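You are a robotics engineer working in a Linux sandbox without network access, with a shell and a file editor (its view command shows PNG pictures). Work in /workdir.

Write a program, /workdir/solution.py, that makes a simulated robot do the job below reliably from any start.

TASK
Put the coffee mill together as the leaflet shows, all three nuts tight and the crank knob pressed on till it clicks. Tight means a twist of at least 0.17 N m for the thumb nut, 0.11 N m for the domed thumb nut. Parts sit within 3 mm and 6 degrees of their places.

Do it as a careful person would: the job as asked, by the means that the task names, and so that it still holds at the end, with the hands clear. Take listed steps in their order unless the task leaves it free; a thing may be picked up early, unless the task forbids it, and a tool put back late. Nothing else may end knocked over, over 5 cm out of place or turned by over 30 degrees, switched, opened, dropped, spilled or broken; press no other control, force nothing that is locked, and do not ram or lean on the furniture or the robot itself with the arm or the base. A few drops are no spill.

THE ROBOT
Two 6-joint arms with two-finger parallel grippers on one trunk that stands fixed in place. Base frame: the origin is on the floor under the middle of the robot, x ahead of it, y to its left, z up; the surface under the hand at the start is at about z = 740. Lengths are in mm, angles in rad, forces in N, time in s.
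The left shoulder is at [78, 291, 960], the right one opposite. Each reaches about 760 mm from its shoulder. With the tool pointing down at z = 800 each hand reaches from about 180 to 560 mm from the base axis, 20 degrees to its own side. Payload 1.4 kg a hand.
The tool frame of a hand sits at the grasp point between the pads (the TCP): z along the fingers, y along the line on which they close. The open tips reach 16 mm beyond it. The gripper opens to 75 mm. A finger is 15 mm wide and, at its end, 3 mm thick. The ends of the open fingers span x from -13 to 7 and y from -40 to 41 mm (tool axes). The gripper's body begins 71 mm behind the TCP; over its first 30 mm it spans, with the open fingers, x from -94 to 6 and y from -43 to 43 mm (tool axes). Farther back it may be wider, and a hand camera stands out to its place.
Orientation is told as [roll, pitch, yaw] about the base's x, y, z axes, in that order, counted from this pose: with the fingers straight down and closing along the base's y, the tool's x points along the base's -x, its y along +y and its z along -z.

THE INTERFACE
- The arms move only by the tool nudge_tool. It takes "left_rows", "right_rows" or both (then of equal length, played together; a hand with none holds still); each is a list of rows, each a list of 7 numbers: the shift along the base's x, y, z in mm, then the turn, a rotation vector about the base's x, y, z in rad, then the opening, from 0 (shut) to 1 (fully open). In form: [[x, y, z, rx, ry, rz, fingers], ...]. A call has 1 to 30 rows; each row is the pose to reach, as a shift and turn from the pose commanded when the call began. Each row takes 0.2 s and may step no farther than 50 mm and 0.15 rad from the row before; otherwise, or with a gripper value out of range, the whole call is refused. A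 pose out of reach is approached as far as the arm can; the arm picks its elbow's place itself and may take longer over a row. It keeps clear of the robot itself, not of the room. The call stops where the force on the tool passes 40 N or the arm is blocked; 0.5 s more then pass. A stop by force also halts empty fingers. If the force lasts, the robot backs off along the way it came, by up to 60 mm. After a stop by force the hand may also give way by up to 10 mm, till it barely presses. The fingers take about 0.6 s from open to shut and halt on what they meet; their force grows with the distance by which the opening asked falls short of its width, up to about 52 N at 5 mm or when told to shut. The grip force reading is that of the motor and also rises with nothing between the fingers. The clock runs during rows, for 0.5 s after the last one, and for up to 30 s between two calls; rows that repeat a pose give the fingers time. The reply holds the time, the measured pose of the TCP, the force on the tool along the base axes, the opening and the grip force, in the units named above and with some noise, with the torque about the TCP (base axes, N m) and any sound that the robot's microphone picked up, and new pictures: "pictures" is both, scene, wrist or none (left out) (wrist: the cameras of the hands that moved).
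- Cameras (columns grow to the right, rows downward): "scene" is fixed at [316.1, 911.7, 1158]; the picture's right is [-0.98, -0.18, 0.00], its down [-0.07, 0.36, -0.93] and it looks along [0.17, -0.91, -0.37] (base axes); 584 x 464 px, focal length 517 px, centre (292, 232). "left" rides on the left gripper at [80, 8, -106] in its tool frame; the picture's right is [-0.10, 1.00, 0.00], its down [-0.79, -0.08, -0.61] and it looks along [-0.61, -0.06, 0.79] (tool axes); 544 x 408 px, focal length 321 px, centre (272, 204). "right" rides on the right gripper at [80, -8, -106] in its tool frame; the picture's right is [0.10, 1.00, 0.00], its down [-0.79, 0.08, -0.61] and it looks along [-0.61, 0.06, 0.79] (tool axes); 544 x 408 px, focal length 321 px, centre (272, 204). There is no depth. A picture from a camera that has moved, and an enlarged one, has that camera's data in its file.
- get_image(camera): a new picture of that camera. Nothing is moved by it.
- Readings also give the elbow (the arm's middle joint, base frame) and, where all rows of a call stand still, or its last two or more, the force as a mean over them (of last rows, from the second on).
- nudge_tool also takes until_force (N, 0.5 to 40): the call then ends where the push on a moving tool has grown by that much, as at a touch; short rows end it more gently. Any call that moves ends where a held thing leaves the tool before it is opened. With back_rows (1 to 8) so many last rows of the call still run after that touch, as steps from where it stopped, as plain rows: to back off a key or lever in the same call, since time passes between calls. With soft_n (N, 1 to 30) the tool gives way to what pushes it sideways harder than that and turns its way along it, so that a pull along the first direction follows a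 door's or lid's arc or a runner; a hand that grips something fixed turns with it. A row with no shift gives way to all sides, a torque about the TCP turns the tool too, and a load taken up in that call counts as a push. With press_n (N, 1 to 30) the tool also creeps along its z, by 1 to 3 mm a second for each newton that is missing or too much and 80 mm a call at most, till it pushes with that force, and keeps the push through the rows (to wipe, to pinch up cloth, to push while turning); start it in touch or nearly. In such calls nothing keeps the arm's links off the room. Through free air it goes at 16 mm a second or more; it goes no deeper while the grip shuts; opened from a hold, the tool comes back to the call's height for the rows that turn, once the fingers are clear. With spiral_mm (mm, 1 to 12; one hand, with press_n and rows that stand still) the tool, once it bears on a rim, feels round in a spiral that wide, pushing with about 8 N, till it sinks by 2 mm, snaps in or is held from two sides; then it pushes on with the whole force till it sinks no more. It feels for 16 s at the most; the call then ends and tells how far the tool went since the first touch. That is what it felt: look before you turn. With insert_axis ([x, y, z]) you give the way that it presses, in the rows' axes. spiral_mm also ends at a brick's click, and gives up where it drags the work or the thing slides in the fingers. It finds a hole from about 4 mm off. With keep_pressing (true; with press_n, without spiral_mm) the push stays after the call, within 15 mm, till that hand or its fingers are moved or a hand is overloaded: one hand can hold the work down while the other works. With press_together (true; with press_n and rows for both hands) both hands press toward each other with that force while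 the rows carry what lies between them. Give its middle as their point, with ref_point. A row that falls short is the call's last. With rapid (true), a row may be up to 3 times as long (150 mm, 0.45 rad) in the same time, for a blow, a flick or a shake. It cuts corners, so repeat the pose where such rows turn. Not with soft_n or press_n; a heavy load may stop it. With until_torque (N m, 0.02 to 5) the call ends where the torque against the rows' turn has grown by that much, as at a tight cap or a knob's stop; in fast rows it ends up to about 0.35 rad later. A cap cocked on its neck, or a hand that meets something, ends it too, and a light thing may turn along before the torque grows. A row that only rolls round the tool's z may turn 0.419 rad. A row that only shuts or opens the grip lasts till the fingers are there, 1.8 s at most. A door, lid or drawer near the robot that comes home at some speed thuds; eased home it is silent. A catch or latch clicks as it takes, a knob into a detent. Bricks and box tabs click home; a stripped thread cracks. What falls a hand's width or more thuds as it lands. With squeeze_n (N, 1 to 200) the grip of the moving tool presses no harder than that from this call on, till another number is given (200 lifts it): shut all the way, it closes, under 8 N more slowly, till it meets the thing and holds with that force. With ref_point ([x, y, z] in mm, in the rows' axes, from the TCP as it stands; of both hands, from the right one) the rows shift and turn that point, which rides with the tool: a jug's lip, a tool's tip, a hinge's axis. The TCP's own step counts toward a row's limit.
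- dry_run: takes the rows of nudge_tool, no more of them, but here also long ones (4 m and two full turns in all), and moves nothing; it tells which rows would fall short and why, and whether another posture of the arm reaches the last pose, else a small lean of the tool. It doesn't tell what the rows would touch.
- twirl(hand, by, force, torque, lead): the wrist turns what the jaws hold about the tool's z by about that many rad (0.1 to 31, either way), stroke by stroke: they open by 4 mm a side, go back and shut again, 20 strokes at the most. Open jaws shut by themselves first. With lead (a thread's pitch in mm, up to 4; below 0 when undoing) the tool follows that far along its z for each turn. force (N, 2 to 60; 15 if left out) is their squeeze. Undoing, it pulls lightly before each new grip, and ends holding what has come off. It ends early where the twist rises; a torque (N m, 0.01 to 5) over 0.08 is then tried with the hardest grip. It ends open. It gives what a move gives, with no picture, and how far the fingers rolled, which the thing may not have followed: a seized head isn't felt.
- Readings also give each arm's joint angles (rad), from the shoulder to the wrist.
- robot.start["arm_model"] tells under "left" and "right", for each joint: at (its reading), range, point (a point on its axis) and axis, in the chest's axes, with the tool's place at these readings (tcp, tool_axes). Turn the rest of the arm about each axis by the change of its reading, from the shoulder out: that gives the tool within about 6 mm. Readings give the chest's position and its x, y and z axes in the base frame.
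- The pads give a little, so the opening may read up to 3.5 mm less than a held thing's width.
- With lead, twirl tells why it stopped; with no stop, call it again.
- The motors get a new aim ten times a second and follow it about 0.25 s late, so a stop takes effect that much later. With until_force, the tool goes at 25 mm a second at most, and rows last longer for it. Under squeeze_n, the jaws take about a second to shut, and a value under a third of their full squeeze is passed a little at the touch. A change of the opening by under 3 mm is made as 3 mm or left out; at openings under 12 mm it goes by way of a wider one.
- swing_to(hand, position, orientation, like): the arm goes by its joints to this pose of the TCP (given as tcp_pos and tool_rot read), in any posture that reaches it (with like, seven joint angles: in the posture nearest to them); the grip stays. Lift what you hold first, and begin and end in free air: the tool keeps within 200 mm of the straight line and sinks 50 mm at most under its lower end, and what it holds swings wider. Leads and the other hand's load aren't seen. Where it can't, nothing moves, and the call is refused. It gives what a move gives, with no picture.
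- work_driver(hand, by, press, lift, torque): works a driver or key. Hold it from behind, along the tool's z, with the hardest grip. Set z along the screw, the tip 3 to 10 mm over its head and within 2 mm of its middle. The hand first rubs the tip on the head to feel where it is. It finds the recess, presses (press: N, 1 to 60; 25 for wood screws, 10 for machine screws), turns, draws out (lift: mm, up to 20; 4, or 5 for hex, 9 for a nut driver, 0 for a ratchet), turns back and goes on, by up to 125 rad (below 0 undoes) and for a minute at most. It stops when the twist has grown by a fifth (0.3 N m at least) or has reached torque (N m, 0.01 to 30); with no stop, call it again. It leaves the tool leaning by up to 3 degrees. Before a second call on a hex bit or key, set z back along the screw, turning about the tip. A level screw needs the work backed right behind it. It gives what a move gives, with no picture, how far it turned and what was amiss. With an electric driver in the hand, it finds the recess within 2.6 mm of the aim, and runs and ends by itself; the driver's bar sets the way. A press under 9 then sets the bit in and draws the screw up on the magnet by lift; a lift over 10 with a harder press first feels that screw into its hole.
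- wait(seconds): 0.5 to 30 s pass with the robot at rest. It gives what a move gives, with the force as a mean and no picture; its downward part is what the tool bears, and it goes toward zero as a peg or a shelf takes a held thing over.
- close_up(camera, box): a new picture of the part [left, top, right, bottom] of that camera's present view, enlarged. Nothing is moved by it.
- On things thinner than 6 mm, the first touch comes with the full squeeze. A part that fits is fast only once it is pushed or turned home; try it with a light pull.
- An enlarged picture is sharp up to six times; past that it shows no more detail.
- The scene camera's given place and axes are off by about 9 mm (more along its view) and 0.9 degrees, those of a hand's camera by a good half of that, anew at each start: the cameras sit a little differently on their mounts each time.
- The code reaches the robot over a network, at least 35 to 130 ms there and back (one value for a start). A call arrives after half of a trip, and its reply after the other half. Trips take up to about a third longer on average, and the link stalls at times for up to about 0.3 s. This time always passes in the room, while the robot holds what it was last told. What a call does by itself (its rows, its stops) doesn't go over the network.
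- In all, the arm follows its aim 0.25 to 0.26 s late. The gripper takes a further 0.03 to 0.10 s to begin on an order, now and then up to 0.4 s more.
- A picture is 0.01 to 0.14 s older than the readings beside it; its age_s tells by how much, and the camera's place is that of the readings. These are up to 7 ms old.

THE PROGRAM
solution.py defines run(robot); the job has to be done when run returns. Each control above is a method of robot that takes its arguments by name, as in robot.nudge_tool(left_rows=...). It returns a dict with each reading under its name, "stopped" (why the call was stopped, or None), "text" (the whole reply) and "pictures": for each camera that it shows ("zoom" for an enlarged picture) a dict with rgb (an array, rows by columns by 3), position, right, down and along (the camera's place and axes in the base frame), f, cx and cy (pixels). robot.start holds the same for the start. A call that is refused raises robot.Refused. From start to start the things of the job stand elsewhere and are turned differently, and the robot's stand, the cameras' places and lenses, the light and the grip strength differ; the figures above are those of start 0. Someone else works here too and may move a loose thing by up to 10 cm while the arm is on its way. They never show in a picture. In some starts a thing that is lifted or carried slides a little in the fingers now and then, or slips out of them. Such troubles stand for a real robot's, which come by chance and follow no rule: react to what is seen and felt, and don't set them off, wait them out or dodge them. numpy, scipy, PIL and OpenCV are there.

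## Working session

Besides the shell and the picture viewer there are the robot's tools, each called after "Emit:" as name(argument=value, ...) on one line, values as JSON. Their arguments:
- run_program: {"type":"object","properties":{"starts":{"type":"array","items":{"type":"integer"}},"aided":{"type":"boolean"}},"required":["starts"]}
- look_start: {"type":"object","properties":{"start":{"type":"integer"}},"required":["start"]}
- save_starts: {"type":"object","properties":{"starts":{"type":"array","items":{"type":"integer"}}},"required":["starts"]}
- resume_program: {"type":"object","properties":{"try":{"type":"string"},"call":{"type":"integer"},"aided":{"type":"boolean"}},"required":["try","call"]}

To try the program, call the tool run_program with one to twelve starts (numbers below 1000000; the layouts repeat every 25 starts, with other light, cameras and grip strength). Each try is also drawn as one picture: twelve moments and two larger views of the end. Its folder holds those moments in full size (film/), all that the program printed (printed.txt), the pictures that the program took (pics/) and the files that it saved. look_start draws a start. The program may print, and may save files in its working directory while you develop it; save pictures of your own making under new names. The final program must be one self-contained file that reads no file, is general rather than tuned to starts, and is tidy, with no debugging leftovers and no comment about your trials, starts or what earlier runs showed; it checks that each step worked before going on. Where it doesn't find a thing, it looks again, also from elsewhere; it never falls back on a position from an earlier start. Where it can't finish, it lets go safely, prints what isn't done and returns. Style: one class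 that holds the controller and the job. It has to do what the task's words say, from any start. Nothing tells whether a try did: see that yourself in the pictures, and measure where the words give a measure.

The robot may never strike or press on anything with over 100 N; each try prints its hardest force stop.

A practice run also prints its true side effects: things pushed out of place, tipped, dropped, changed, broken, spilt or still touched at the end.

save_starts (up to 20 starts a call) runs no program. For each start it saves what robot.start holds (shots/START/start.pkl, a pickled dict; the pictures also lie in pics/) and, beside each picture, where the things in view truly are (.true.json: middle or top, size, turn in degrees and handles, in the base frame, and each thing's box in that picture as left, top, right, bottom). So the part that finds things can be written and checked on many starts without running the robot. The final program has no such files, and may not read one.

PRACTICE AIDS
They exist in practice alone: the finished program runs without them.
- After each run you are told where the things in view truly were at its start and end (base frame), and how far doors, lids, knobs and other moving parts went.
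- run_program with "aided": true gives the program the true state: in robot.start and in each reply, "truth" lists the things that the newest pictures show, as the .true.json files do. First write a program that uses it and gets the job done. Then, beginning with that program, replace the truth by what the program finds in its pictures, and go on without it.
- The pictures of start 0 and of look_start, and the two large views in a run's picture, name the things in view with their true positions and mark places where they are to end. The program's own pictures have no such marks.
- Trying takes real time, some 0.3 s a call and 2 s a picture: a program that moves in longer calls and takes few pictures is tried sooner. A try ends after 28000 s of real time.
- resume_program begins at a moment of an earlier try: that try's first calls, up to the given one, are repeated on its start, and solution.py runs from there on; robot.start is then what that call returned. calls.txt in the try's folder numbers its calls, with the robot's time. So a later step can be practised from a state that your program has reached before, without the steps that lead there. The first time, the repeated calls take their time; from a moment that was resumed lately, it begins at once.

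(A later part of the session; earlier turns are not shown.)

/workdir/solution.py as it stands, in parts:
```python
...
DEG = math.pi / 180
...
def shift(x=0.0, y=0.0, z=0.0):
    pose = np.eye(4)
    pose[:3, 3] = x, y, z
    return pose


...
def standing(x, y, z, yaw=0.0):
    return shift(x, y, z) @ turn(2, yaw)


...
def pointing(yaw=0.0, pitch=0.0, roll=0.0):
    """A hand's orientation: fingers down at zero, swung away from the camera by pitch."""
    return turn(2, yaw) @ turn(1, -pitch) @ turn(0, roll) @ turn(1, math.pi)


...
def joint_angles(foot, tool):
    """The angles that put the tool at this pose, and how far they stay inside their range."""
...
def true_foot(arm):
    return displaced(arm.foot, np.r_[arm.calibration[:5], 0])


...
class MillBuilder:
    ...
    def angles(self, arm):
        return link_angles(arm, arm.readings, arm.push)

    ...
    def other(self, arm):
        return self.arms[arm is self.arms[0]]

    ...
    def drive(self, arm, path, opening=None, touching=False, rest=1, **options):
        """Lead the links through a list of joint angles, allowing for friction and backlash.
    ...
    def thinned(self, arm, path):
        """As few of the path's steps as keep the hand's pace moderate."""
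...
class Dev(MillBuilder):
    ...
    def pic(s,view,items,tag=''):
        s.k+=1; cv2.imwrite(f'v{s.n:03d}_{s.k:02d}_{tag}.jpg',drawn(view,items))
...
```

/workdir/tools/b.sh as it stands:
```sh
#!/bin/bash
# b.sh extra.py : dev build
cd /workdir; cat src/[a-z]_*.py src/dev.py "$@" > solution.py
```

```bash
cd /workdir && cat exp/p16.py exp/p17.py exp/p19.py exp/p20.py exp/p11.py exp/p12.py exp/p9.py exp/p10.py; cat tools/off.py tools/tab.py tools/mont.py tools/cover.py
```

```text
def run(robot):
    s=Ph.load(robot,'/workdir/runs/032_start15/ck_dome.pkl'); L,R=s.arms; T=s.things; case=T['case']; a=L
    s.call('get_image',camera='left'); print(s.tr('wheel'),s.tr('crank'),s.tr('washer'),s.tr('dome'))
    cr=T['crank']; cr.pose=standing(*T['spindle'].pose[:2,3],905,yaw_of(cr.pose))@turn(1,8*DEG)
    def cage(p,y): return upright(cr.pose)@shift(CRANK_ARM,0,0)@turn(2,math.pi+y)@pointing(0,p)@shift(-1,0,-3)
    cl=s.cloud(cr)
    for p in (45,60,75,85):
        for y in (-30,0,30): print(p,y,round(joint_angles(true_foot(R),cage(p*DEG,y*DEG))[1],2),round(s.clearance(R,cage(p*DEG,y*DEG),40,cl),1),end=' | ')
    Hc=cage(70*DEG,0); s.travel(R,Hc@shift(z=-50),opening=50)
    v=s.look(R); body=[(T[n].shape,inverse(case.pose)@T[n].pose) for n in ('case','hopper','lid','wheel','crank')]
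    f=refine(v,body,seek(v,body,case.pose,40),[15,15,15,.05,.05,.05],(),(8,5,3,2,1)); print(ps(f.pose),f.support); s.pic(v,[(sh,f.pose@l) for sh,l in body],'right')
    M=f.pose@inverse(case.pose); Hc=M@Hc
    print(s.call('dry_run',right_rows=[[0,20,0,0,0,0,.5],[0,50,-20,0,0,0,.5]])['text'])
    s.go(R,Hc@shift(z=-30),pace=8); s.go(R,Hc,pace=5); s.grip(R,24,pictures='both'); s.save('caged')
    strokes(s,a,14,0,7,('dome','spindle','crank')); s.save('turned')
    s.scene(case.pose[:3,3]+(0,0,150),70)
def run(robot):
    s=Ph.load(robot,'/workdir/runs/033_start15/ck_caged.pkl'); L,R=s.arms; T=s.things; case=T['case']; a=L
    t=a.held; H=s.hand(a); c=s.part(a)[:3,3]; z=H[2,3]; off=a.grasp[0,3]
    def pose(y,z): return standing(c[0],c[1],z,y)@shift(off)@pointing()
    y=yaw_of(H@turn(1,math.pi)); lo,hi=-125*DEG,100*DEG
    def arc(y0,y1,z0,z1,st=.25):
        n=2+int(abs(y1-y0)/st); return [joint_angles(true_foot(a),pose(y0+(y1-y0)*u,z0+(z1-z0)*u))[0] for u in np.linspace(0,1,n)[1:]]
    tot=0; seated=False
    TZ=lambda: s.last['left_wrist_torque'][2]
    for k in range(16):
        s.grip(a,0,squeeze_n=30)
        while y>lo+.01 and not seated:
            y1=max(lo,y-max(.6,5.4*6.28-tot)); zz=z-min(tot/6.28,7)
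            s.drive(a,arc(y,y1,zz-1,zz-1.3),touching=True,rest=2,rapid=True,pictures='wrist' if tot>5.9*6.28 else 'none'); tot+=y-y1; y=y1; s.show(a,f'stroke {k} {tot/6.28:.2f}')
            if tot>5.9*6.28: print('   ',s.tr('dome'),s.tr('crank'))
            seated=TZ()>.18
        s.grip(a,36)
        if seated: break
        s.drive(a,arc(lo,hi,zz,zz),opening=36,rapid=True); y=hi
    s.drive(a,arc(y,0,zz,zz),opening=36,rapid=True); y=0
    s.save('seated')
    s.grip(a,0,squeeze_n=200)
    for k in range(12):
        s.drive(a,arc(y,y-.04,zz,zz,.02),touching=True,rest=3,pictures='wrist' if k%2 else 'none'); y-=.04; s.show(a)
        if k%2: print('   ',s.tr('dome'),s.tr('crank'),s.tr('case'))
    s.release(a,36,0); s.go(a,raised(s.hand(a),40),pace=8)
    s.grip(R,50); s.go(R,s.hand(R)@shift(z=-50),pace=8,pictures='both')
    print('FREE',*[(n,s.tr(n)) for n in ('dome','crank','washer','wheel','spindle','lid','case')])
    s.save('tight')
    s.scene(case.pose[:3,3]+(0,0,150),70)
def run(robot):
    s=Ph.load(robot,'/workdir/runs/034_start15/ck_tight.pkl'); L,R=s.arms; T=s.things; case=T['case']; cr=T['crank']; t=T['knob']
    s.call('get_image',camera='left'); print(s.tr('crank'))
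    cr.pose=standing(*T['spindle'].pose[:2,3],905,-102*DEG)@turn(1,4*DEG)
    M=s.hand(R); s.go(R,M@shift(z=-150),pace=20); a=L
    seat=inverse(case.pose)@standing(*carry(cr.pose,(CRANK_ARM,0,6)),yaw_of(case.pose))
    a,Gp,seat=s.plan(t,seat,0,arms=[L],top=40); s.pick(a,t,Gp,31); yaw=yaw_of(case.pose@seat)
    pin=lambda: carry(cr.pose,(CRANK_ARM,0,21))
    s.travel(a,s.hold_at(a,standing(*pin()+(0,0,25),yaw)))
    for k in range(4):
        s.inhand(a); s.locate(a,cr,radius=8,spread=(3,3,2,.01,.02,.08),pts=carry(cr.pose,list(itertools.product((-15,110),(-25,25),(0,30))))); print(s.tr('crank'),s.tr('knob'),pin())
        P=standing(*pin(),yaw); u=cr.pose[:2,0]/length(cr.pose[:2,0])
        if k==0:
            s.go(a,s.hold_at(a,raised(P,4)),pace=4); s.go(a,s.hold_at(a,raised(P,-7)),pace=3,touching=True); s.show(a)
            if s.part(a)[2,3]<pin()[2]-4: break
        elif enter(s,a,P,u*(-1)**k): break
        s.go(a,s.hold_at(a,raised(P,25)),pace=5)
    s.go(a,s.hold_at(a,raised(P,-14)),pace=3,touching=True)
    s.release(a,47,0); s.go(a,raised(s.hand(a),40),pace=8,pictures='wrist')
    ALL=lambda tag: print(tag,*[(n,s.tr(n)) for n in ('knob','dome','crank','lid')],sep='\n   ')
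    ALL('on'); s.go(a,shift(-60,80,30)@s.hand(a))
    def side(p,y,r): return upright(cr.pose)@shift(CRANK_ARM+1,0,14)@turn(2,math.pi+y)@pointing(0,p)@turn(2,r)@shift(-1,0,-12)
    cl=s.cloud(cr,t); best=[]
    for p in (84,90):
        for y in (-45,-30,-15,0,15,30):
            for r in (-90,90):
                H=side(p*DEG,y*DEG,r*DEG); room=min(joint_angles(true_foot(R),H@shift(z=-d))[1] for d in (0,50)); c=s.clearance(R,H,70,cl); print(p,y,r,round(room,2),round(c,1),end=' | ')
                best.append((min(room,.25)+.002*p-.002*abs(y)-(c<10),p,y,r))
    _,p,y,r=max(best); print(p,y,r); Hc=side(p*DEG,y*DEG,r*DEG)
    s.travel(R,Hc@shift(z=-50),opening=70); s.save('side')
    v=s.look(R); body=[(T[n].shape,inverse(case.pose)@T[n].pose) for n in ('case','hopper','lid','wheel','crank','knob','dome')]
    f=refine(v,body,seek(v,body,case.pose,40),[15,15,15,.05,.05,.05],(),(8,5,3,2,1)); print(ps(f.pose),f.support); s.pic(v,[(sh,f.pose@l) for sh,l in body],'right')
    M=f.pose@inverse(case.pose); Hc=M@Hc
    s.go(R,Hc@shift(z=-30),pace=8); s.go(R,Hc,pace=5,pictures='both'); ALL('around')
    for sq in (15,25,35,200):
        r=s.grip(R,0,squeeze_n=sq,pictures='wrist'); s.show(R,f'pinch {sq}'); print(r['right_grasp_force'],[k for k in r if not k.startswith(('left','right'))]); ALL('pinched')
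        if 'click' in r['text']: break
    print(r['text'][:900])
    s.grip(R,70); s.go(R,Hc@shift(z=-50),pace=8,pictures='both'); ALL('free')
    s.scene(case.pose[:3,3]+(0,0,150),100)
    s.grip(R,70); s.go(R,raised(Hc,0),pace=8); s.go(R,raised(Hc,22),pace=4,pictures='wrist'); ALL('lifted'); s.go(R,Hc,pace=3);  s.go(R,Hc@shift(z=-50),pace=8,pictures='both'); ALL('free')
def run(robot):
    s=Ph(robot); L,R=s.arms; T=s.things; t0=time.time()
    s.begin(robot,[R,L]); case=T['case']; print('cal done',s.last['time_s'],time.time()-t0)
    cl=s.cloud(case); best=[]
    for w in range(4):
        for f in (0,180):
            for p in (0,10,20,30):
                Gc=turn(2,w*90*DEG)@shift(0,43.5,0)@pinch(0,0,81,f*DEG,p*DEG)
                best.append((min(s.score(L,case.pose@turn(2,d)@Gc,60,cl,(0,50)) for d in (0,.6))-.1*p,w,f,p,Gc))
    b=max(best,key=lambda o:o[0]); print(b[:4]); Gc=b[4]
    try:
        s.travel(L,raised(case.pose@Gc,45),opening=60); s.case(L); case.pose=upright(case.pose)
        s.go(L,raised(case.pose@Gc,20),pace=8); s.go(L,case.pose@Gc,pace=4,rest=3); s.show(L,'at'); s.grip(L,0,squeeze_n=200); s.show(L,'gripped')
        L.held=case; L.grasp=inverse(s.hand(L))@case.pose; P=case.pose.copy(); L.doubt=L.doubt+.015**2
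        for h in (15,30,50):
            s.go(L,s.hold_at(L,raised(P,h)),pace=5,rest=3,pictures='wrist'); s.show(L,f'lift {h}'); print('  ',ps(s.part(L)),s.tr('case'))
        Q=P@turn(2,.6)
        s.go(L,s.hold_at(L,raised(Q,50)),pace=10,rest=3,pictures='wrist'); s.show(L,'turned'); print('  ',ps(s.part(L)),s.tr('case'))
        for h in (10,0,-10,-20):
            s.go(L,s.hold_at(L,raised(Q,h)),pace=4,touching=True,rest=3,pictures='wrist'); s.show(L,f'down {h}'); print('  ',ps(s.part(L)),s.tr('case'))
        L.doubt=L.doubt+.015**2; s.release(L,60,40); print('  ',s.tr('case')); case.fitted=False
    except Setback as e: print('SETBACK',e)
    used=L
    for name in ('ring','nut','nut2','lid','bush','wheel','dome','knob','crank'):
        if name not in T: continue
        t=T[name]; kind=name.strip('2'); width,tip=GR[kind]; cl=s.cloud(t)
        opts=[(s.score(a,t.pose@pinch(0,0,tip,y*DEG,p*DEG),width+16,cl,(0,150))-abs(p-13)*.1,a.side,y,p) for a in s.arms for p in (13,25) for y in (range(0,360,30) if kind!='crank' else (0,180))]
        sc,side,y,p=max(opts); a=s.arms[side=='right']
        if sc<0 or t.pose[1,3]<-120: print('skip',name); continue
        try:
            if a is not used: s.park(used)
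            used=a; Gp=pinch(0,0,tip,y*DEG,p*DEG); P0=t.pose.copy()
            s.travel(a,raised(t.pose@Gp,45),opening=width+16); s.locate(a,t,radius=12); print('   truth',s.tr(kind))
            t.pose=standing(*t.pose[:3,3],yaw_of(P0) if t.anchor.round else yaw_of(t.pose)); P=t.pose.copy()
            s.go(a,raised(P@Gp,20),pace=8); s.go(a,P@Gp,pace=4); s.grip(a,0,squeeze_n=200); o0=a.opening; a.held=t; a.grasp=inverse(s.hand(a))@P
            if o0<width-5: print('MISSED',name,o0); a.held=None; s.grip(a,width+16); s.go(a,raised(P@Gp,60)); continue
            for Q in (raised(P,40),raised(P,140),shift(-50,40*a.sign,150)@P,raised(P,140),raised(P,40)):
                r=s.go(a,s.hold_at(a,Q),pace=15)
                if r['stopped'] or a.opening<o0-2: break
            if r['stopped'] or a.opening<o0-2:
                s.call('wait',seconds=1.5); s.call('get_image',camera=a.side); print('LOST',name,s.last.get('time_s'),ps(s.part(a)),a.opening,s.tr(kind)); s.call('get_image',camera='scene'); print('   ',s.tr(kind)); a.held=None; s.grip(a,50); continue
            s.inhand(a,tilt=.15); print('CARRIED',name,o0,a.opening,s.tr(kind))
            s.go(a,s.hold_at(a,raised(P,0)),pace=5,touching=True); s.release(a,width+16,0); t.fitted=False; s.go(a,raised(s.hand(a),45),pace=10)
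        except Setback as e: print('SETBACK',name,e); a.held=None; s.grip(a,50)
    print('done',time.time()-t0)
def torques(s,a):
    l=s.last; h=a.side; fr=joint_frames(a.foot,a.readings); J=joint_effects(fr,fr[-1][:3,3]); J[:3]/=1000
    return J.T@np.r_[l.get(h+'_mean force',l[h+'_contact_force']),l[h+'_wrist_torque']]
def run(robot):
    s=Ph.load(robot,'/workdir/runs/027_start15/ck_nutover.pkl'); L,R=s.arms; T=s.things; case=T['case']; a=L; seat=s.seat; t=a.held
    at=lambda h,d=(0,0): s.hold_at(a,shift(*d)@case.pose@raised(seat,h))
    for k in range(5):
        s.case(a); s.inhand(a)
        w=s.hand(a)[:2,1]; w=w/length(w)
        slide(s,a,case.pose@raised(seat,14),w,th=10*DEG,back=3,far=8)
        if (inverse(case.pose)@s.part(a))[2,3]<102.5: break
        s.go(a,at(35),pace=4); s.go(a,at(28),pace=4)
    s.go(a,at(1),pace=2,touching=True,pictures='wrist'); print(s.rel(a),s.tr('nut')); s.save('nuton')
    H=s.hand(a); c=s.part(a)[:3,3]; z=H[2,3]; cl=s.cloud(t)
    def pose(y,z): return standing(c[0],c[1],z,y)@shift(1.7)@pointing()
    ys=np.arange(-180,180,5)*DEG; ok=[y for y in ys if s.clearance(a,pose(y,z-6),34,cl)>4]; print(np.round(np.array(ok)/DEG))
    y=yaw_of(H@turn(1,math.pi)); hi=lo=y
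    while s.clearance(a,pose(hi+.05,z-6),34,cl)>4 and hi<y+4: hi+=.05
    while s.clearance(a,pose(lo-.05,z-6),34,cl)>4 and lo>y-4: lo-=.05
    print('range',lo/DEG,hi/DEG)
    def arc(y0,y1,z0,z1):
        n=2+int(abs(y1-y0)/.12); return [joint_angles(true_foot(a),pose(y0+(y1-y0)*u,z0+(z1-z0)*u))[0] for u in np.linspace(0,1,n)[1:]]
    for k in range(14):
        s.grip(a,0,squeeze_n=12); z=s.hand(a)[2,3]
        s.drive(a,arc(y,lo,z-2,z-3),touching=True,rest=2,pictures='wrist'); s.show(a,f'stroke {k} {(y-lo)/DEG:.0f}'); print('   tau',torques(s,a),'sq',s.last['left_grasp_force'],s.tr('nut')[-1],s.tr('case'),s.last['time_s'])
        z=s.hand(a)[2,3]; s.grip(a,34); s.drive(a,arc(lo,hi,z,z),opening=34); y=hi; s.show(a,'back')
def run(robot):
    s=Ph.load(robot,'/workdir/runs/028_start15/ck_nuton.pkl'); L,R=s.arms; T=s.things; case=T['case']; a=L; seat=s.seat; t=a.held
    s.call('get_image',camera='left'); print(s.tr('nut'))
    H=s.hand(a); c=s.part(a)[:3,3]; z=H[2,3]+1
    def pose(y,z): return standing(c[0],c[1],z,y)@shift(1.7)@pointing()
    y=yaw_of(H@turn(1,math.pi)); lo,hi=9*DEG,115*DEG
    def arc(y0,y1,z0,z1,st=.25):
        n=2+int(abs(y1-y0)/st); return [joint_angles(true_foot(a),pose(y0+(y1-y0)*u,z0+(z1-z0)*u))[0] for u in np.linspace(0,1,n)[1:]]
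    tot=0; hits=0
    for k in range(30):
        s.grip(a,0,squeeze_n=10); zz=z-min(tot/6.28,6.5)
        s.drive(a,arc(y,lo,zz-1,zz-1.3),touching=True,rest=2,rapid=True,pictures='wrist' if k%4==0 or k>18 else 'none'); tot+=y-lo; s.show(a,f'stroke {k} {tot/6.28:.1f}'); print('   sq',s.last['left_grasp_force'],s.tr('nut')[-1:],s.tr('case'),s.last['time_s'])
        hits+=s.last['left_wrist_torque'][2]>.16
        s.grip(a,32); s.drive(a,arc(lo,hi,zz,zz),opening=32,rapid=True); y=hi
        if hits>=2: break
    s.save('rundown')
    for sq in (8,12,16,22,30,200):
        s.grip(a,0,squeeze_n=sq); print('SQUEEZE',sq)
        for k in range(5):
            s.drive(a,arc(y,y-.05,zz,zz,.02),touching=True,rest=3,pictures='wrist' if k==4 else 'none'); y-=.05; s.show(a)
        print(s.tr('nut')[-1:],s.tr('case'),s.last['left_grasp_force']); s.grip(a,32)
def tilted(P,w,th,h,p):
    ax=np.array([w[1],-w[0],0.])
    return displaced(P,np.r_[w[0]*p,w[1]*p,h,ax*th])
def slide(s,a,P,w,th=10*DEG,d=4,far=6,back=2):
    """P: pose with the hole's mouth at the peg's top"""
    H=lambda h,p,t=th: s.hold_at(a,tilted(P,w,t,h,p))
    s.go(a,H(10,-back-2),pace=6); s.go(a,H(3,-back),pace=3); print('  over',s.rel(a))
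    J=lambda *k: joint_angles(true_foot(a),H(*k))[0]
    s.drive(a,[J(h,-back) for h in np.linspace(3,-d,5)[1:]],touching=True); print('  down',s.rel(a)); s.show(a)
    s.drive(a,[J(-d,p) for p in np.linspace(-back,far,8)[1:]],touching=True); print('  slid',s.rel(a)); s.show(a)
    s.drive(a,[J(-d-2*u,far*(1-u*.5),th*(1-u)) for u in np.linspace(0,1,10)[1:]],touching=True); print('  straight',s.rel(a)); s.show(a)
    s.drive(a,[J(-d-2-2*u,far*.5*(1-u),0) for u in np.linspace(0,1,4)[1:]],touching=True); print('  end',s.rel(a)); s.show(a)
def run(robot):
    s=Ph.load(robot,'/workdir/runs/025_start15/ck_hopover.pkl'); L,R=s.arms; T=s.things; case=T['case']; a=L
    seat=standing(0,0,90,math.pi)
    at=lambda h,d=(0,0): s.hold_at(a,shift(*d)@case.pose@raised(seat,h))
    for d in [(0,0),(1,0),(0,1),(-1,0),(0,-1),(0,0)]:
        s.case(a); s.inhand(a); print('TRY',d)
        w=case.pose[:2,:2]@np.array([1,-1])/2**.5
        w=w*np.sign(w@(s.hand(a)[:2,3]-case.pose[:2,3]))
        slide(s,a,shift(*d)@case.pose@raised(seat,17),w,th=8*DEG)
        s.call('get_image',camera='left'); print('RESULT',s.tr('hopper'),s.tr('case'))
        s.go(a,at(40),pace=4); s.go(a,at(30),pace=4)
def run(robot):
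    s=Ph.load(robot,'/workdir/runs/025_start15/ck_hopover.pkl'); L,R=s.arms; T=s.things; case=T['case']; a=L
    seat=standing(0,0,90,math.pi)
    at=lambda h,d=(0,0): s.hold_at(a,shift(*d)@case.pose@raised(seat,h))
    for d in [(-1,1.5),(-1,1.5),(0,0)]:
        s.case(a); s.inhand(a); print('TRY',d)
        w=case.pose[:2,:2]@np.array([1,-1])/2**.5
        w=w*np.sign(w@(s.hand(a)[:2,3]-case.pose[:2,3]))
        slide(s,a,shift(*d)@case.pose@raised(seat,17),w,th=8*DEG)
        if (inverse(case.pose)@s.part(a))[2,3]<104: break
        s.go(a,at(40),pace=4); s.go(a,at(30),pace=4)
    s.go(a,at(-3,d),pace=3,touching=True); print(s.rel(a)); s.release(a,16); print(s.tr('hopper')); T['hopper'].pose=case.pose@seat; s.save('hopper')
    nut=min(('nut','nut2'),key=lambda n:T[n].pose[0,3]); stud=min(STUDS,key=lambda p:length(carry(case.pose,(*p,0))[:2]-(60,300)))
    t=T[nut]; a,Gn,seat=s.plan(t,shift(*stud,93),15,arms=[L],pitches=(0,)); s.pick(a,t,Gn,22)
    s.travel(a,at(30)); s.seat=seat; s.save('nutover')
    for k,d in enumerate([(0,0),(1,0),(0,1),(-1,0),(0,-1)]*2):
        s.case(a); s.inhand(a); print('TRY',d,k)
        w=s.hand(a)[:2,0 if k<5 else 1]; w=w/length(w)
        slide(s,a,shift(*d)@case.pose@raised(seat,14),w,th=10*DEG,back=3)
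        s.call('get_image',camera='left'); print('RESULT',s.tr('nut'),s.tr('case'))
        s.go(a,at(35),pace=4); s.go(a,at(28),pace=4)
"""offline helpers"""
import json,glob,pickle,sys
exec(open('/workdir/src/a_geom.py').read()+open('/workdir/src/b_arm.py').read()+open('/workdir/src/c_vis.py').read())
np.set_printoptions(precision=2,suppress=True,linewidth=190)
def ps(T): return f"({T[0,3]:.1f},{T[1,3]:.1f},{T[2,3]:.1f} yaw {yaw_of(T)/DEG:.1f} tilt {T[0,2]/DEG:.1f},{T[1,2]/DEG:.1f})"
def mount(sign):
    along = np.array([-0.6092, -0.06 * sign, 0.7908]); right = np.array([-0.098 * sign, 0.9952, 0])
    return placed((80,8*sign,-106),Rotation.from_matrix(np.c_[right, np.cross(along, right), along]).as_matrix())
def load(f,sign=1,opening=75):
    j=json.load(open(f[:-4]+'.json')); j['rgb']=cv2.imread(f)[...,::-1]
    cam=placed(j['position'],Rotation.from_matrix(np.array([j[k] for k in('right','down','along')]).T).as_matrix())
    return make_view(j,cam,cam@inverse(mount(sign)) if sign else shift(z=5000),opening)
def drawn(view,items,scale=1):
    im=cv2.resize(view.rgb[...,::-1],None,fx=scale,fy=scale,interpolation=cv2.INTER_CUBIC).copy()
    for k,(sh,T) in enumerate(items):
        for p in outline(view,alone(sh),T,items[:k]+items[k+1:],8/scale).pixels*scale: cv2.circle(im,(int(p[0]*16-8),int(p[1]*16-8)),10,(0,255,0),-1,cv2.LINE_AA,4)
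    return im
from mont import mont
import json,pickle,glob
short={'coffee mill case':'case','mill drawer':'drw','grinding ring':'ring','spindle':'spin','hopper':'hop','hopper lid':'lid','bush':'bush','setting wheel':'whl','crank':'crk','washer':'wsh','thumb nut':'nut','domed thumb nut':'dome','crank knob':'knob'}
def truth(s):
    T={}
    for c in ('scene','left','right'):
        for t in json.load(open(f'/workdir/shots/{s}/pics/000_{c}.true.json'))['things']:
            T[(t['name'],tuple(t['centre']))]=t
    return list(T.values())
if __name__=='__main__':
  for s in range(25):
    d=pickle.load(open(f'shots/{s}/start.pkl','rb'))
    T=truth(s)
    am=d['arm_model']
    print(s,'L',d['left_tcp_pos'],'R',d['right_tcp_pos'],'chest',d['chest position'],'sh',am['left']['point'][0],am['right']['point'][0],'cam',d['pictures']['scene']['position'],'z0',T[0]['foot_top_z'][0])
    print('    ',' '.join(f"{short[t['name']]}({t['centre'][0]:.0f},{t['centre'][1]:.0f},{t['yaw']:.0f})" for t in sorted(T,key=lambda t:t['name']) if t['name'] in short))
import sys, cv2, numpy as np
def mont(files, out, cols=3, scale=1.0, label=True):
    ims=[]
    for f in files:
        im=cv2.imread(f) if isinstance(f,str) else f.copy()
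        if scale!=1: im=cv2.resize(im,None,fx=scale,fy=scale,interpolation=cv2.INTER_AREA if scale<1 else cv2.INTER_CUBIC)
        if label and isinstance(f,str): cv2.putText(im,'/'.join(f.split('/')[-3:]),(4,14),0,0.45,(0,255,0),1)
        ims.append(im)
    h=max(i.shape[0] for i in ims); w=max(i.shape[1] for i in ims)
    rows=(len(ims)+cols-1)//cols
    M=np.zeros((rows*h,cols*w,3),np.uint8)
    for k,i in enumerate(ims):
        r,c=divmod(k,cols); M[r*h:r*h+i.shape[0],c*w:c*w+i.shape[1]]=i
    cv2.imwrite(out,M)
if __name__=='__main__':
    mont(sys.argv[4:],sys.argv[1],int(sys.argv[2]),float(sys.argv[3]))
from off import *
rng=np.random.default_rng(0)
X,Y=np.meshgrid(np.arange(190,741,25),np.arange(-320,531,25)); P=np.c_[X.ravel(),Y.ravel(),np.full(X.size,750.)]
pic=dict(rgb=np.zeros((408,544,3),np.uint8),f=321,cx=272,cy=204)
def pose(sign,az,r,z,yaw,p): return shift(60+r*math.cos(az*DEG),300*sign+r*math.sin(az*DEG),z)@pointing((az+yaw)*DEG,p*DEG)
def cover(sign,q,op):
    H=pose(sign,*q); foot=shift(60,300*sign,960)
    if joint_angles(foot,H)[1]<.12: return None
    cam=H@mount(sign)
    if np.hypot(cam[0,3]-60,cam[1,3]-300*sign)<170: return None
    v=Record(f=321,centre=np.array([272,204]),size=np.array([544,408]),camera=cam,tool=H,hulls=hand_hulls(op)[:-1])
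    ok=np.ones(len(P),bool)
    for d in ((20,0,0),(-20,0,0),(0,20,0),(0,-20,0)): ok&=in_sight(v,P+d,[])
    D=np.linalg.norm(P-cam[:3,3],axis=1); return ok*np.clip(420/D,0,1)**2
for op in (0,75):
    C={1:[],-1:[]}
    for sign in (1,-1):
        for az in (range(-60,31,15) if sign>0 else range(0,61,15)):
            for r in (260,320,380):
                for yaw in (-90,-60,-30,0,30,60,90):
                    for p in (0,15,30):
                        c=cover(sign,(az,r,990,yaw,p),op)
                        if c is not None: C[sign].append(((az,r,990,yaw,p),c))
    W={1:np.where(P[:,1]>-100,1,.2),-1:np.where(P[:,1]<250,1,.2)}
    cur={s:[C[s][i] for i in rng.integers(len(C[s]),size=5)] for s in C}
    def val(cur):
        a={s:sum(c for _,c in cur[s]) for s in cur}; div=0
        for s in cur:
            q=np.array([k for k,_ in cur[s]],float); div+=np.linalg.slogdet(np.cov((q[:,[0,3,4]]/[30,60,15]).T)+.05*np.eye(3))[1]
        return np.log(a[1]+a[-1]+.1).mean()+.4*sum((W[s]*np.log(a[s]+.3)).mean() for s in a)+.08*div
    for it in range(3):
        for s in cur:
            for i in range(5):
                def f(c): cur[s][i]=c; return val(cur)
                cur[s][i]=max(C[s],key=f)
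    print(op,val(cur),{s:sorted(k for k,_ in cur[s]) for s in cur})
    n=sum((c>0)*1 for s in cur for _,c in cur[s]).reshape(X.shape)
    for row in n.T[::-2]: print(''.join(map(str,np.minimum(row[::-1],9))))
```

```bash
cd /workdir && ls runs | tail -20; ls shots/0 shots/0/pics; python3 tools/tab.py | head -60; nproc; free -g
```

```text
021_start15
022_start15
023_start11
024_start15
025_start15
026_start15
027_start15
028_start15
029_start15
030_start15
031_start15
032_start15
033_start15
034_start15
035_start15
036_start15
037_start31
037_start32
037_start33
037_start34
shots/0:
pics
start.pkl

shots/0/pics:
000_left.json
000_left.png
000_left.true.json
000_right.json
000_right.png
000_right.true.json
000_scene.json
000_scene.png
000_scene.true.json
0 L [289.3, 168.9, 1018.2] R [273.2, -445.5, 991.9] chest [-0.0, 0.0, 960.1] sh [60.0, 300.0, -40.9] [60.0, -300.0, -40.9] cam [ 316.1  911.7 1158. ] z0 740.0
     bush(440,155,-73) case(565,148,-173) crk(350,409,85) knob(300,-71,166) dome(369,-68,-6) ring(458,10,143) hop(544,337,159) lid(353,297,176) drw(289,30,0) whl(389,178,92) spin(569,-71,-82) nut(378,-7,32) nut(690,-98,-8) wsh(518,-78,-82)
1 L [308.7, 121.4, 996.8] R [305.6, -133.5, 995.2] chest [-0.0, -0.1, 959.9] sh [60.0, 300.0, -40.9] [60.0, -300.0, -40.9] cam [ 119.5 -584.3 1128.3] z0 740.0
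     bush(531,-187,178) case(531,86,81) crk(360,231,101) knob(541,-49,37) dome(413,185,0) ring(437,-56,104) hop(608,293,-166) lid(441,258,89) drw(371,74,1) whl(456,-169,76) spin(680,-116,-100) nut(349,-121,128) nut(674,27,58) wsh(629,-107,-100)
2 L [315.2, 117.4, 995.6] R [276.6, -186.1, 1016.4] chest [0.1, 0.0, 960.1] sh [60.0, 300.0, -40.9] [60.0, -300.0, -40.9] cam [ 260.5 -696.3 1226.3] z0 740.0
     bush(633,-200,1) case(456,35,-8) crk(238,225,-81) knob(427,-107,-125) dome(235,59,-153) ring(307,-54,-30) hop(510,316,-123) lid(358,220,-2) drw(317,74,5) whl(581,22,-69) spin(541,-114,-94) nut(371,-96,5) nut(569,-45,47) wsh(490,-110,-94)
3 L [336.3, 255.3, 995.5] R [296.4, -401.7, 990.8] chest [-0.1, -0.0, 960.1] sh [60.0, 300.0, -40.9] [60.0, -300.0, -40.9] cam [ 138.6  884.  1290.9] z0 740.0
     bush(263,396,161) case(530,188,26) crk(306,323,-95) knob(300,0,52) dome(397,18,-33) ring(610,7,34) hop(514,369,2) lid(388,354,-91) drw(338,198,-102) whl(319,101,164) spin(516,-33,-114) nut(301,-136,-146) nut(714,-86,36) wsh(468,-11,-114)
4 L [250.1, 104.5, 1023.5] R [306.1, -132.1, 995.3] chest [-0.1, 0.0, 960.0] sh [60.0, 300.0, -40.9] [60.0, -300.0, -40.9] cam [ -83.2  893.2 1180.9] z0 740.0
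     case(455,105,155) crk(201,299,-131) knob(438,-44,147) dome(574,-193,-174) ring(213,-110,-44) hop(463,317,109) lid(317,279,-83) drw(233,53,173) whl(285,182,-36) spin(362,-66,-64) nut(520,-61,19) nut(307,122,123) wsh(315,-89,-64)
5 L [331.8, 214.0, 994.1] R [266.1, -57.0, 994.3] chest [-0.1, -0.2, 960.2] sh [60.0, 300.0, -40.9] [60.0, -300.0, -40.9] cam [  14.4  820.8 1115.3] z0 740.0
     bush(408,294,-22) case(576,189,-91) crk(370,366,-147) knob(353,-106,56) dome(579,-41,-151) ring(365,46,22) hop(637,348,-3) lid(499,331,-81) drw(408,165,-155) whl(454,-29,-161) spin(527,42,-87) nut(376,-16,-8) nut(634,-88,157) wsh(475,39,-87)
6 L [267.0, 57.0, 995.9] R [300.7, -255.3, 994.0] chest [0.0, -0.0, 959.9] sh [60.0, 300.0, -40.9] [60.0, -300.0, -40.9] cam [ 118.7  744.3 1255.3] z0 740.0
     bush(280,-45,-95) case(424,48,-99) crk(255,224,-108) knob(279,-188,19) dome(340,-201,164) ring(364,-97,-122) hop(499,235,103) lid(350,195,-172) drw(282,70,1) whl(549,-71,52) spin(481,-217,-74) nut(251,-290,-105) nut(452,-69,134) wsh(431,-231,-74)
7 L [310.0, 118.8, 996.0] R [308.3, -122.0, 995.7] chest [0.1, -0.0, 960.0] sh [60.0, 300.0, -40.9] [60.0, -300.0, -40.9] cam [ 105.6 1111.7 1243. ] z0 740.0
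     bush(393,-46,-121) case(510,56,-103) crk(261,264,-86) knob(397,-112,-3) dome(387,133,-134) ring(323,-171,58) hop(495,234,92) lid(351,254,-144) drw(308,51,3) whl(380,7,180) spin(535,-157,-77) nut(258,-157,174) nut(479,-88,8) wsh(484,-169,-77)
8 L [257.8, 89.8, 995.1] R [310.6, -117.7, 994.7] chest [-0.0, -0.0, 959.8] sh [60.0, 300.0, -40.9] [60.0, -300.0, -40.9] cam [  54.5  769.3 1255.9] z0 740.0
     case(479,80,-94) crk(296,301,-101) knob(336,206,160) dome(515,-152,15) ring(416,-49,-160) hop(563,370,52) lid(400,300,-177) drw(318,94,-144) whl(306,-75,10) spin(610,-76,-78) nut(559,193,-34) nut(633,14,1) wsh(559,-87,-78)
9 L [296.1, 150.9, 994.6] R [291.4, -159.2, 993.8] chest [0.0, -0.1, 960.0] sh [60.0, 300.0, -40.9] [60.0, -300.0, -40.9] cam [   9.7 -949.  1189.9] z0 740.0
     bush(321,-74,145) case(480,124,-91) crk(461,365,95) knob(331,-143,97) dome(618,21,-75) ring(390,2,-173) hop(578,280,2) lid(366,281,-109) drw(336,138,3) whl(395,-88,-99) spin(615,-95,-68) nut(484,-127,-135) nut(620,-29,-36) wsh(567,-114,-68)
10 L [292.5, 156.2, 996.1] R [304.2, -137.1, 994.2] chest [-0.0, 0.1, 960.0] sh [60.0, 300.0, -40.9] [60.0, -300.0, -40.9] cam [ 135.8 -638.3 1125.8] z0 740.0
     bush(449,-116,105) case(491,124,-91) crk(274,318,75) knob(293,-160,27) dome(364,-74,25) ring(614,131,173) hop(584,277,-88) lid(378,323,6) drw(362,89,177) whl(555,-86,-132) spin(487,-54,-88) nut(358,-128,101) nut(559,-22,136) wsh(435,-56,-88)
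11 L [303.3, 139.8, 995.6] R [310.9, -118.7, 994.6] chest [0.1, -0.0, 959.8] sh [60.0, 300.0, -40.9] [60.0, -300.0, -40.9] cam [ 185.1  771.9 1193.1] z0 740.0
     bush(556,23,-17) case(429,78,-91) crk(253,250,-72) knob(577,-96,59) dome(552,91,29) ring(322,-50,-121) hop(521,248,73) lid(364,225,-142) drw(263,79,-1) whl(371,-189,132) spin(491,-157,-70) nut(524,-42,131) nut(256,-38,-168) wsh(443,-175,-70)
12 L [289.7, 166.2, 994.5] R [311.7, -116.9, 995.0] chest [-0.0, -0.1, 960.1] sh [60.0, 300.0, -40.9] [60.0, -300.0, -40.9] cam [ 165.3  754.1 1414.6] z0 740.0
     bush(411,-48,-63) case(368,153,-92) crk(210,349,133) knob(396,8,-94) dome(520,195,-66) ring(497,40,4) hop(463,310,-93) lid(313,361,85) drw(215,182,-20) whl(242,-16,65) spin(523,-52,-96) nut(326,-104,-32) nut(484,94,14) wsh(472,-47,-96)
13 L [304.1, 138.2, 995.3] R [305.8, -127.6, 995.6] chest [-0.0, -0.0, 960.2] sh [60.0, 300.0, -40.9] [60.0, -300.0, -40.9] cam [ 170.  -644.1 1079.9] z0 740.0
     bush(269,-47,103) case(395,188,-5) crk(200,371,-82) knob(207,-144,-101) dome(434,-34,60) ring(439,34,56) hop(472,382,-4) lid(290,334,-3) drw(219,123,32) whl(380,-105,-116) spin(505,-137,-96) nut(288,-4,-45) nut(377,29,-87) wsh(454,-132,-96)
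14 L [283.2, 428.8, 991.3] R [325.9, -220.6, 994.4] chest [-0.1, -0.0, 960.1] sh [60.0, 300.0, -40.9] [60.0, -300.0, -40.9] cam [  -5.2 -764.8 1106.2] z0 740.0
     bush(264,-75,-175) case(423,63,-89) crk(242,180,-102) knob(414,-102,27) dome(633,-231,-29) ring(320,-153,-42) hop(515,312,111) lid(355,221,-71) drw(265,35,-173) whl(544,27,0) spin(584,-134,-87) nut(407,-196,-57) nut(587,188,-77) wsh(532,-137,-87)
15 L [280.1, 181.0, 1032.0] R [263.6, -65.4, 994.2] chest [-0.1, -0.0, 959.9] sh [60.0, 300.0, -40.9] [60.0, -300.0, -40.9] cam [ 124.3 -509.4 1149.6] z0 740.0
     bush(563,85,85) case(403,215,-95) crk(233,494,94) knob(478,75,-169) dome(227,63,-16) ring(530,189,108) hop(543,479,-166) lid(304,375,-161) drw(371,45,80) whl(254,221,-103) spin(540,-4,-69) nut(572,265,134) nut(287,130,139) wsh(492,-23,-69)
16 L [312.9, 115.6, 997.0] R [259.9, -463.7, 993.6] chest [-0.1, 0.1, 960.0] sh [60.0, 300.0, -40.9] [60.0, -300.0, -40.9] cam [1.0000e+00 7.1660e+02 1.2601e+03] z0 740.0
     bush(336,136,176) case(491,34,111) crk(246,207,-71) knob(340,-148,97) dome(321,-2,-81) ring(330,81,108) hop(519,295,-49) lid(342,240,-114) drw(244,48,-7) whl(459,-203,-93) spin(517,-126,-100) nut(586,-96,7) nut(571,-184,-110) wsh(466,-116,-100)
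17 L [254.6, 92.2, 997.3] R [266.4, -456.9, 991.0] chest [0.1, 0.2, 960.1] sh [60.0, 300.0, -40.9] [60.0, -300.0, -40.9] cam [ 217.4  766.6 1290.5] z0 740.0
     bush(274,158,30) case(446,89,5) crk(250,261,-94) knob(447,-150,30) dome(376,-169,-71) ring(522,-149,-98) hop(509,284,-69) lid(358,290,117) drw(290,0,24) whl(568,50,102) spin(517,-51,-85) nut(582,-59,29) nut(387,-39,117)
18 L [271.0, 28.5, 997.0] R [312.3, -240.7, 995.0] chest [0.2, 0.3, 960.0] sh [60.0, 300.0, -40.9] [60.0, -300.0, -40.9] cam [ 193.5 -721.5 1169.8] z0 740.0
     bush(530,-136,-99) case(503,21,166) crk(438,210,-89) knob(278,-243,-118) dome(598,-127,59) ring(413,-118,-114) hop(551,200,-91) lid(348,188,63) drw(314,4,-7) whl(347,-242,-39) spin(517,-219,-83) nut(352,-104,-103) nut(338,-167,-173) wsh(465,-226,-83)
19 L [259.0, 91.9, 994.8] R [288.0, -167.3, 994.7] chest [-0.3, -0.0, 959.9] sh [60.0, 300.0, -40.9] [60.0, -300.0, -40.9] cam [ 139.7 -758.5 1118. ] z0 740.0
     bush(409,-29,-48) case(490,95,168) crk(276,315,10) knob(253,-276,-20) dome(451,-199,124) ring(311,13,105) hop(491,263,1) lid(308,233,-91) drw(286,106,86) whl(334,-138,159) spin(541,-127,-99) nut(550,-44,36) nut(454,-61,-30) wsh(489,-120,-99)
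20 L [263.1, 74.8, 996.2] R [282.6, -177.5, 993.4] chest [-0.0, 0.1, 959.8] sh [60.0, 300.0, -40.9] [60.0, -300.0, -40.9] cam [ 168.2 -757.1 1217.1] z0 740.0
     bush(215,-156,-168) case(385,65,-90) crk(240,263,89) knob(206,-207,108) dome(203,-109,128) ring(284,-79,-26) hop(477,266,1) lid(323,215,-23) drw(229,68,-170) whl(328,-186,-161) spin(452,-96,-107) nut(503,-195,-96) nut(489,107,-102) wsh(403,-80,-107)
21 L [297.6, 156.2, 994.6] R [259.5, -78.2, 994.6] chest [0.0, -0.2, 960.1] sh [60.0, 300.0, -40.9] [60.0, -300.0, -40.9] cam [ 268.   962.1 1145.5] z0 740.0
     bush(321,59,-94) case(485,165,-90) crk(294,312,100) knob(431,-68,-16) dome(395,50,73) ring(612,108,-59) hop(554,359,-45) lid(397,366,-68) drw(326,191,84) whl(385,-6,80) spin(591,-65,-70) nut(291,4,106) nut(597,167,6) wsh(542,-83,-70)
22 L [249.1, 113.2, 1019.8] R [262.9, -64.9, 996.0] chest [-0.2, -0.1, 960.0] sh [60.0, 300.0, -40.9] [60.0, -300.0, -40.9] cam [  31.2  941.3 1188.9] z0 740.0
     bush(404,-90,124) case(466,155,-15) crk(305,435,-119) knob(235,-55,-116) dome(487,10,-14) ring(308,136,-112) hop(477,338,-80) lid(312,312,-91) drw(200,316,-170) whl(221,43,-62) spin(404,2,-99) nut(554,-120,-169) wsh(353,10,-99)
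23 L [319.4, 230.0, 994.2] R [267.7, -46.1, 994.4] chest [0.0, 0.1, 960.0] sh [60.0, 300.0, -40.9] [60.0, -300.0, -40.9] cam [ 160.4 -566.2 1207.1] z0 740.0
     bush(216,375,147) case(421,172,-95) crk(264,383,-84) knob(245,63,75) dome(273,134,-163) ring(351,11,37) hop(514,387,-47) lid(352,394,113) drw(285,230,-5) whl(579,254,-12) spin(566,-36,-108) nut(492,62,-127) nut(421,51,-158) wsh(517,-20,-108)
24 L [311.1, 115.3, 995.2] R [322.4, -227.2, 994.3] chest [0.0, 0.2, 960.0] sh [60.0, 300.0, -40.9] [60.0, -300.0, -40.9] cam [ -70.9  745.2 1225.6] z0 740.0
     bush(335,-50,-14) case(435,65,-90) crk(254,220,-44) knob(285,125,172) dome(578,-196,129) ring(463,-102,-102) hop(524,281,-145) lid(367,210,-173) drw(566,65,-169) whl(326,63,174) spin(583,-129,-88) nut(326,-129,-115) nut(399,-95,-89) wsh(531,-130,-88)
2
               total        used        free      shared  buff/cache   available
Mem:               3           0           3           0           0           3
Swap:              0           0           0
```

View /workdir/start0/pics/000_scene.png

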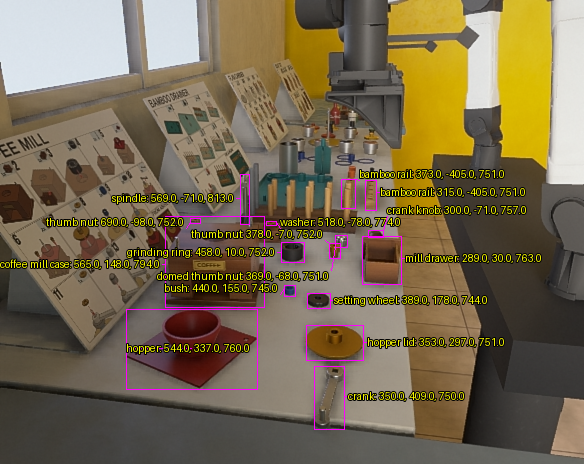

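```bash
cd /workdir && df -h . | tail -1 && du -sh runs && cat > exp/s1.py <<'EOF'
SURVEY = {'left': [(30, 320, -90, 0), (30, 260, -60, 30), (-15, 320, 90, 0), (-30, 320, -30, 0), (-60, 260, 60, 30)],
          'right': [(0, 320, 60, 15), (0, 320, 60, 30), (30, 320, -90, 0), (60, 320, -60, 30), (45, 320, 90, 0)]}
def run(robot):
    s=Dev(robot); L,R=s.arms; log=[]; truth=list(robot.start['truth'])
    def keep(arm,pic):
        d=dict(pic); d['rgb']=cv2.imencode('.png',np.asarray(pic['rgb']))[1]
        log.append(dict(side=arm.side,pic=d,push=arm.push.copy(),opening=arm.opening))
    def joint_go(arm,H,**k):
        a,b=s.angles(arm),joint_angles(true_foot(arm),H)[0]
        return s.drive(arm,s.thinned(arm,list(np.linspace(a,b,2+int(np.abs(b-a).max()/.03)))),**k)
    for arm in s.arms: keep(arm,robot.start['pictures'][arm.side])
    for arm in s.arms:
        o=s.other(arm); joint_go(o,shift(240,430*o.sign,985)@pointing(.5*o.sign,.1))
        for (az,r,yaw,p),op in zip(SURVEY[arm.side],(40,20,0,0,0)):
            H=standing(*arm.foot[:2,3],990,az*DEG)@shift(r)@pointing(yaw*DEG,p*DEG)
            try: rep=joint_go(arm,H,opening=op,rest=2,pictures='wrist')
            except Setback as e: print(e); continue
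            keep(arm,rep['pictures'][arm.side]); truth+=rep['truth']
    st={k:v for k,v in robot.start.items() if k!='pictures'}
    st['pictures']={k:{**p,'rgb':cv2.imencode('.png',np.asarray(p['rgb']))[1]} for k,p in robot.start['pictures'].items()}
    pickle.dump(dict(start=st,log=log,truth=truth),open('survey.pkl','wb')); print('t',s.last['time_s'])
EOF
tools/b.sh exp/s1.py && python3 -c "import ast;ast.parse(open('solution.py').read())"
```

```text
/dev/vda        252G  2.1G   80G   3% /
578M	runs
```

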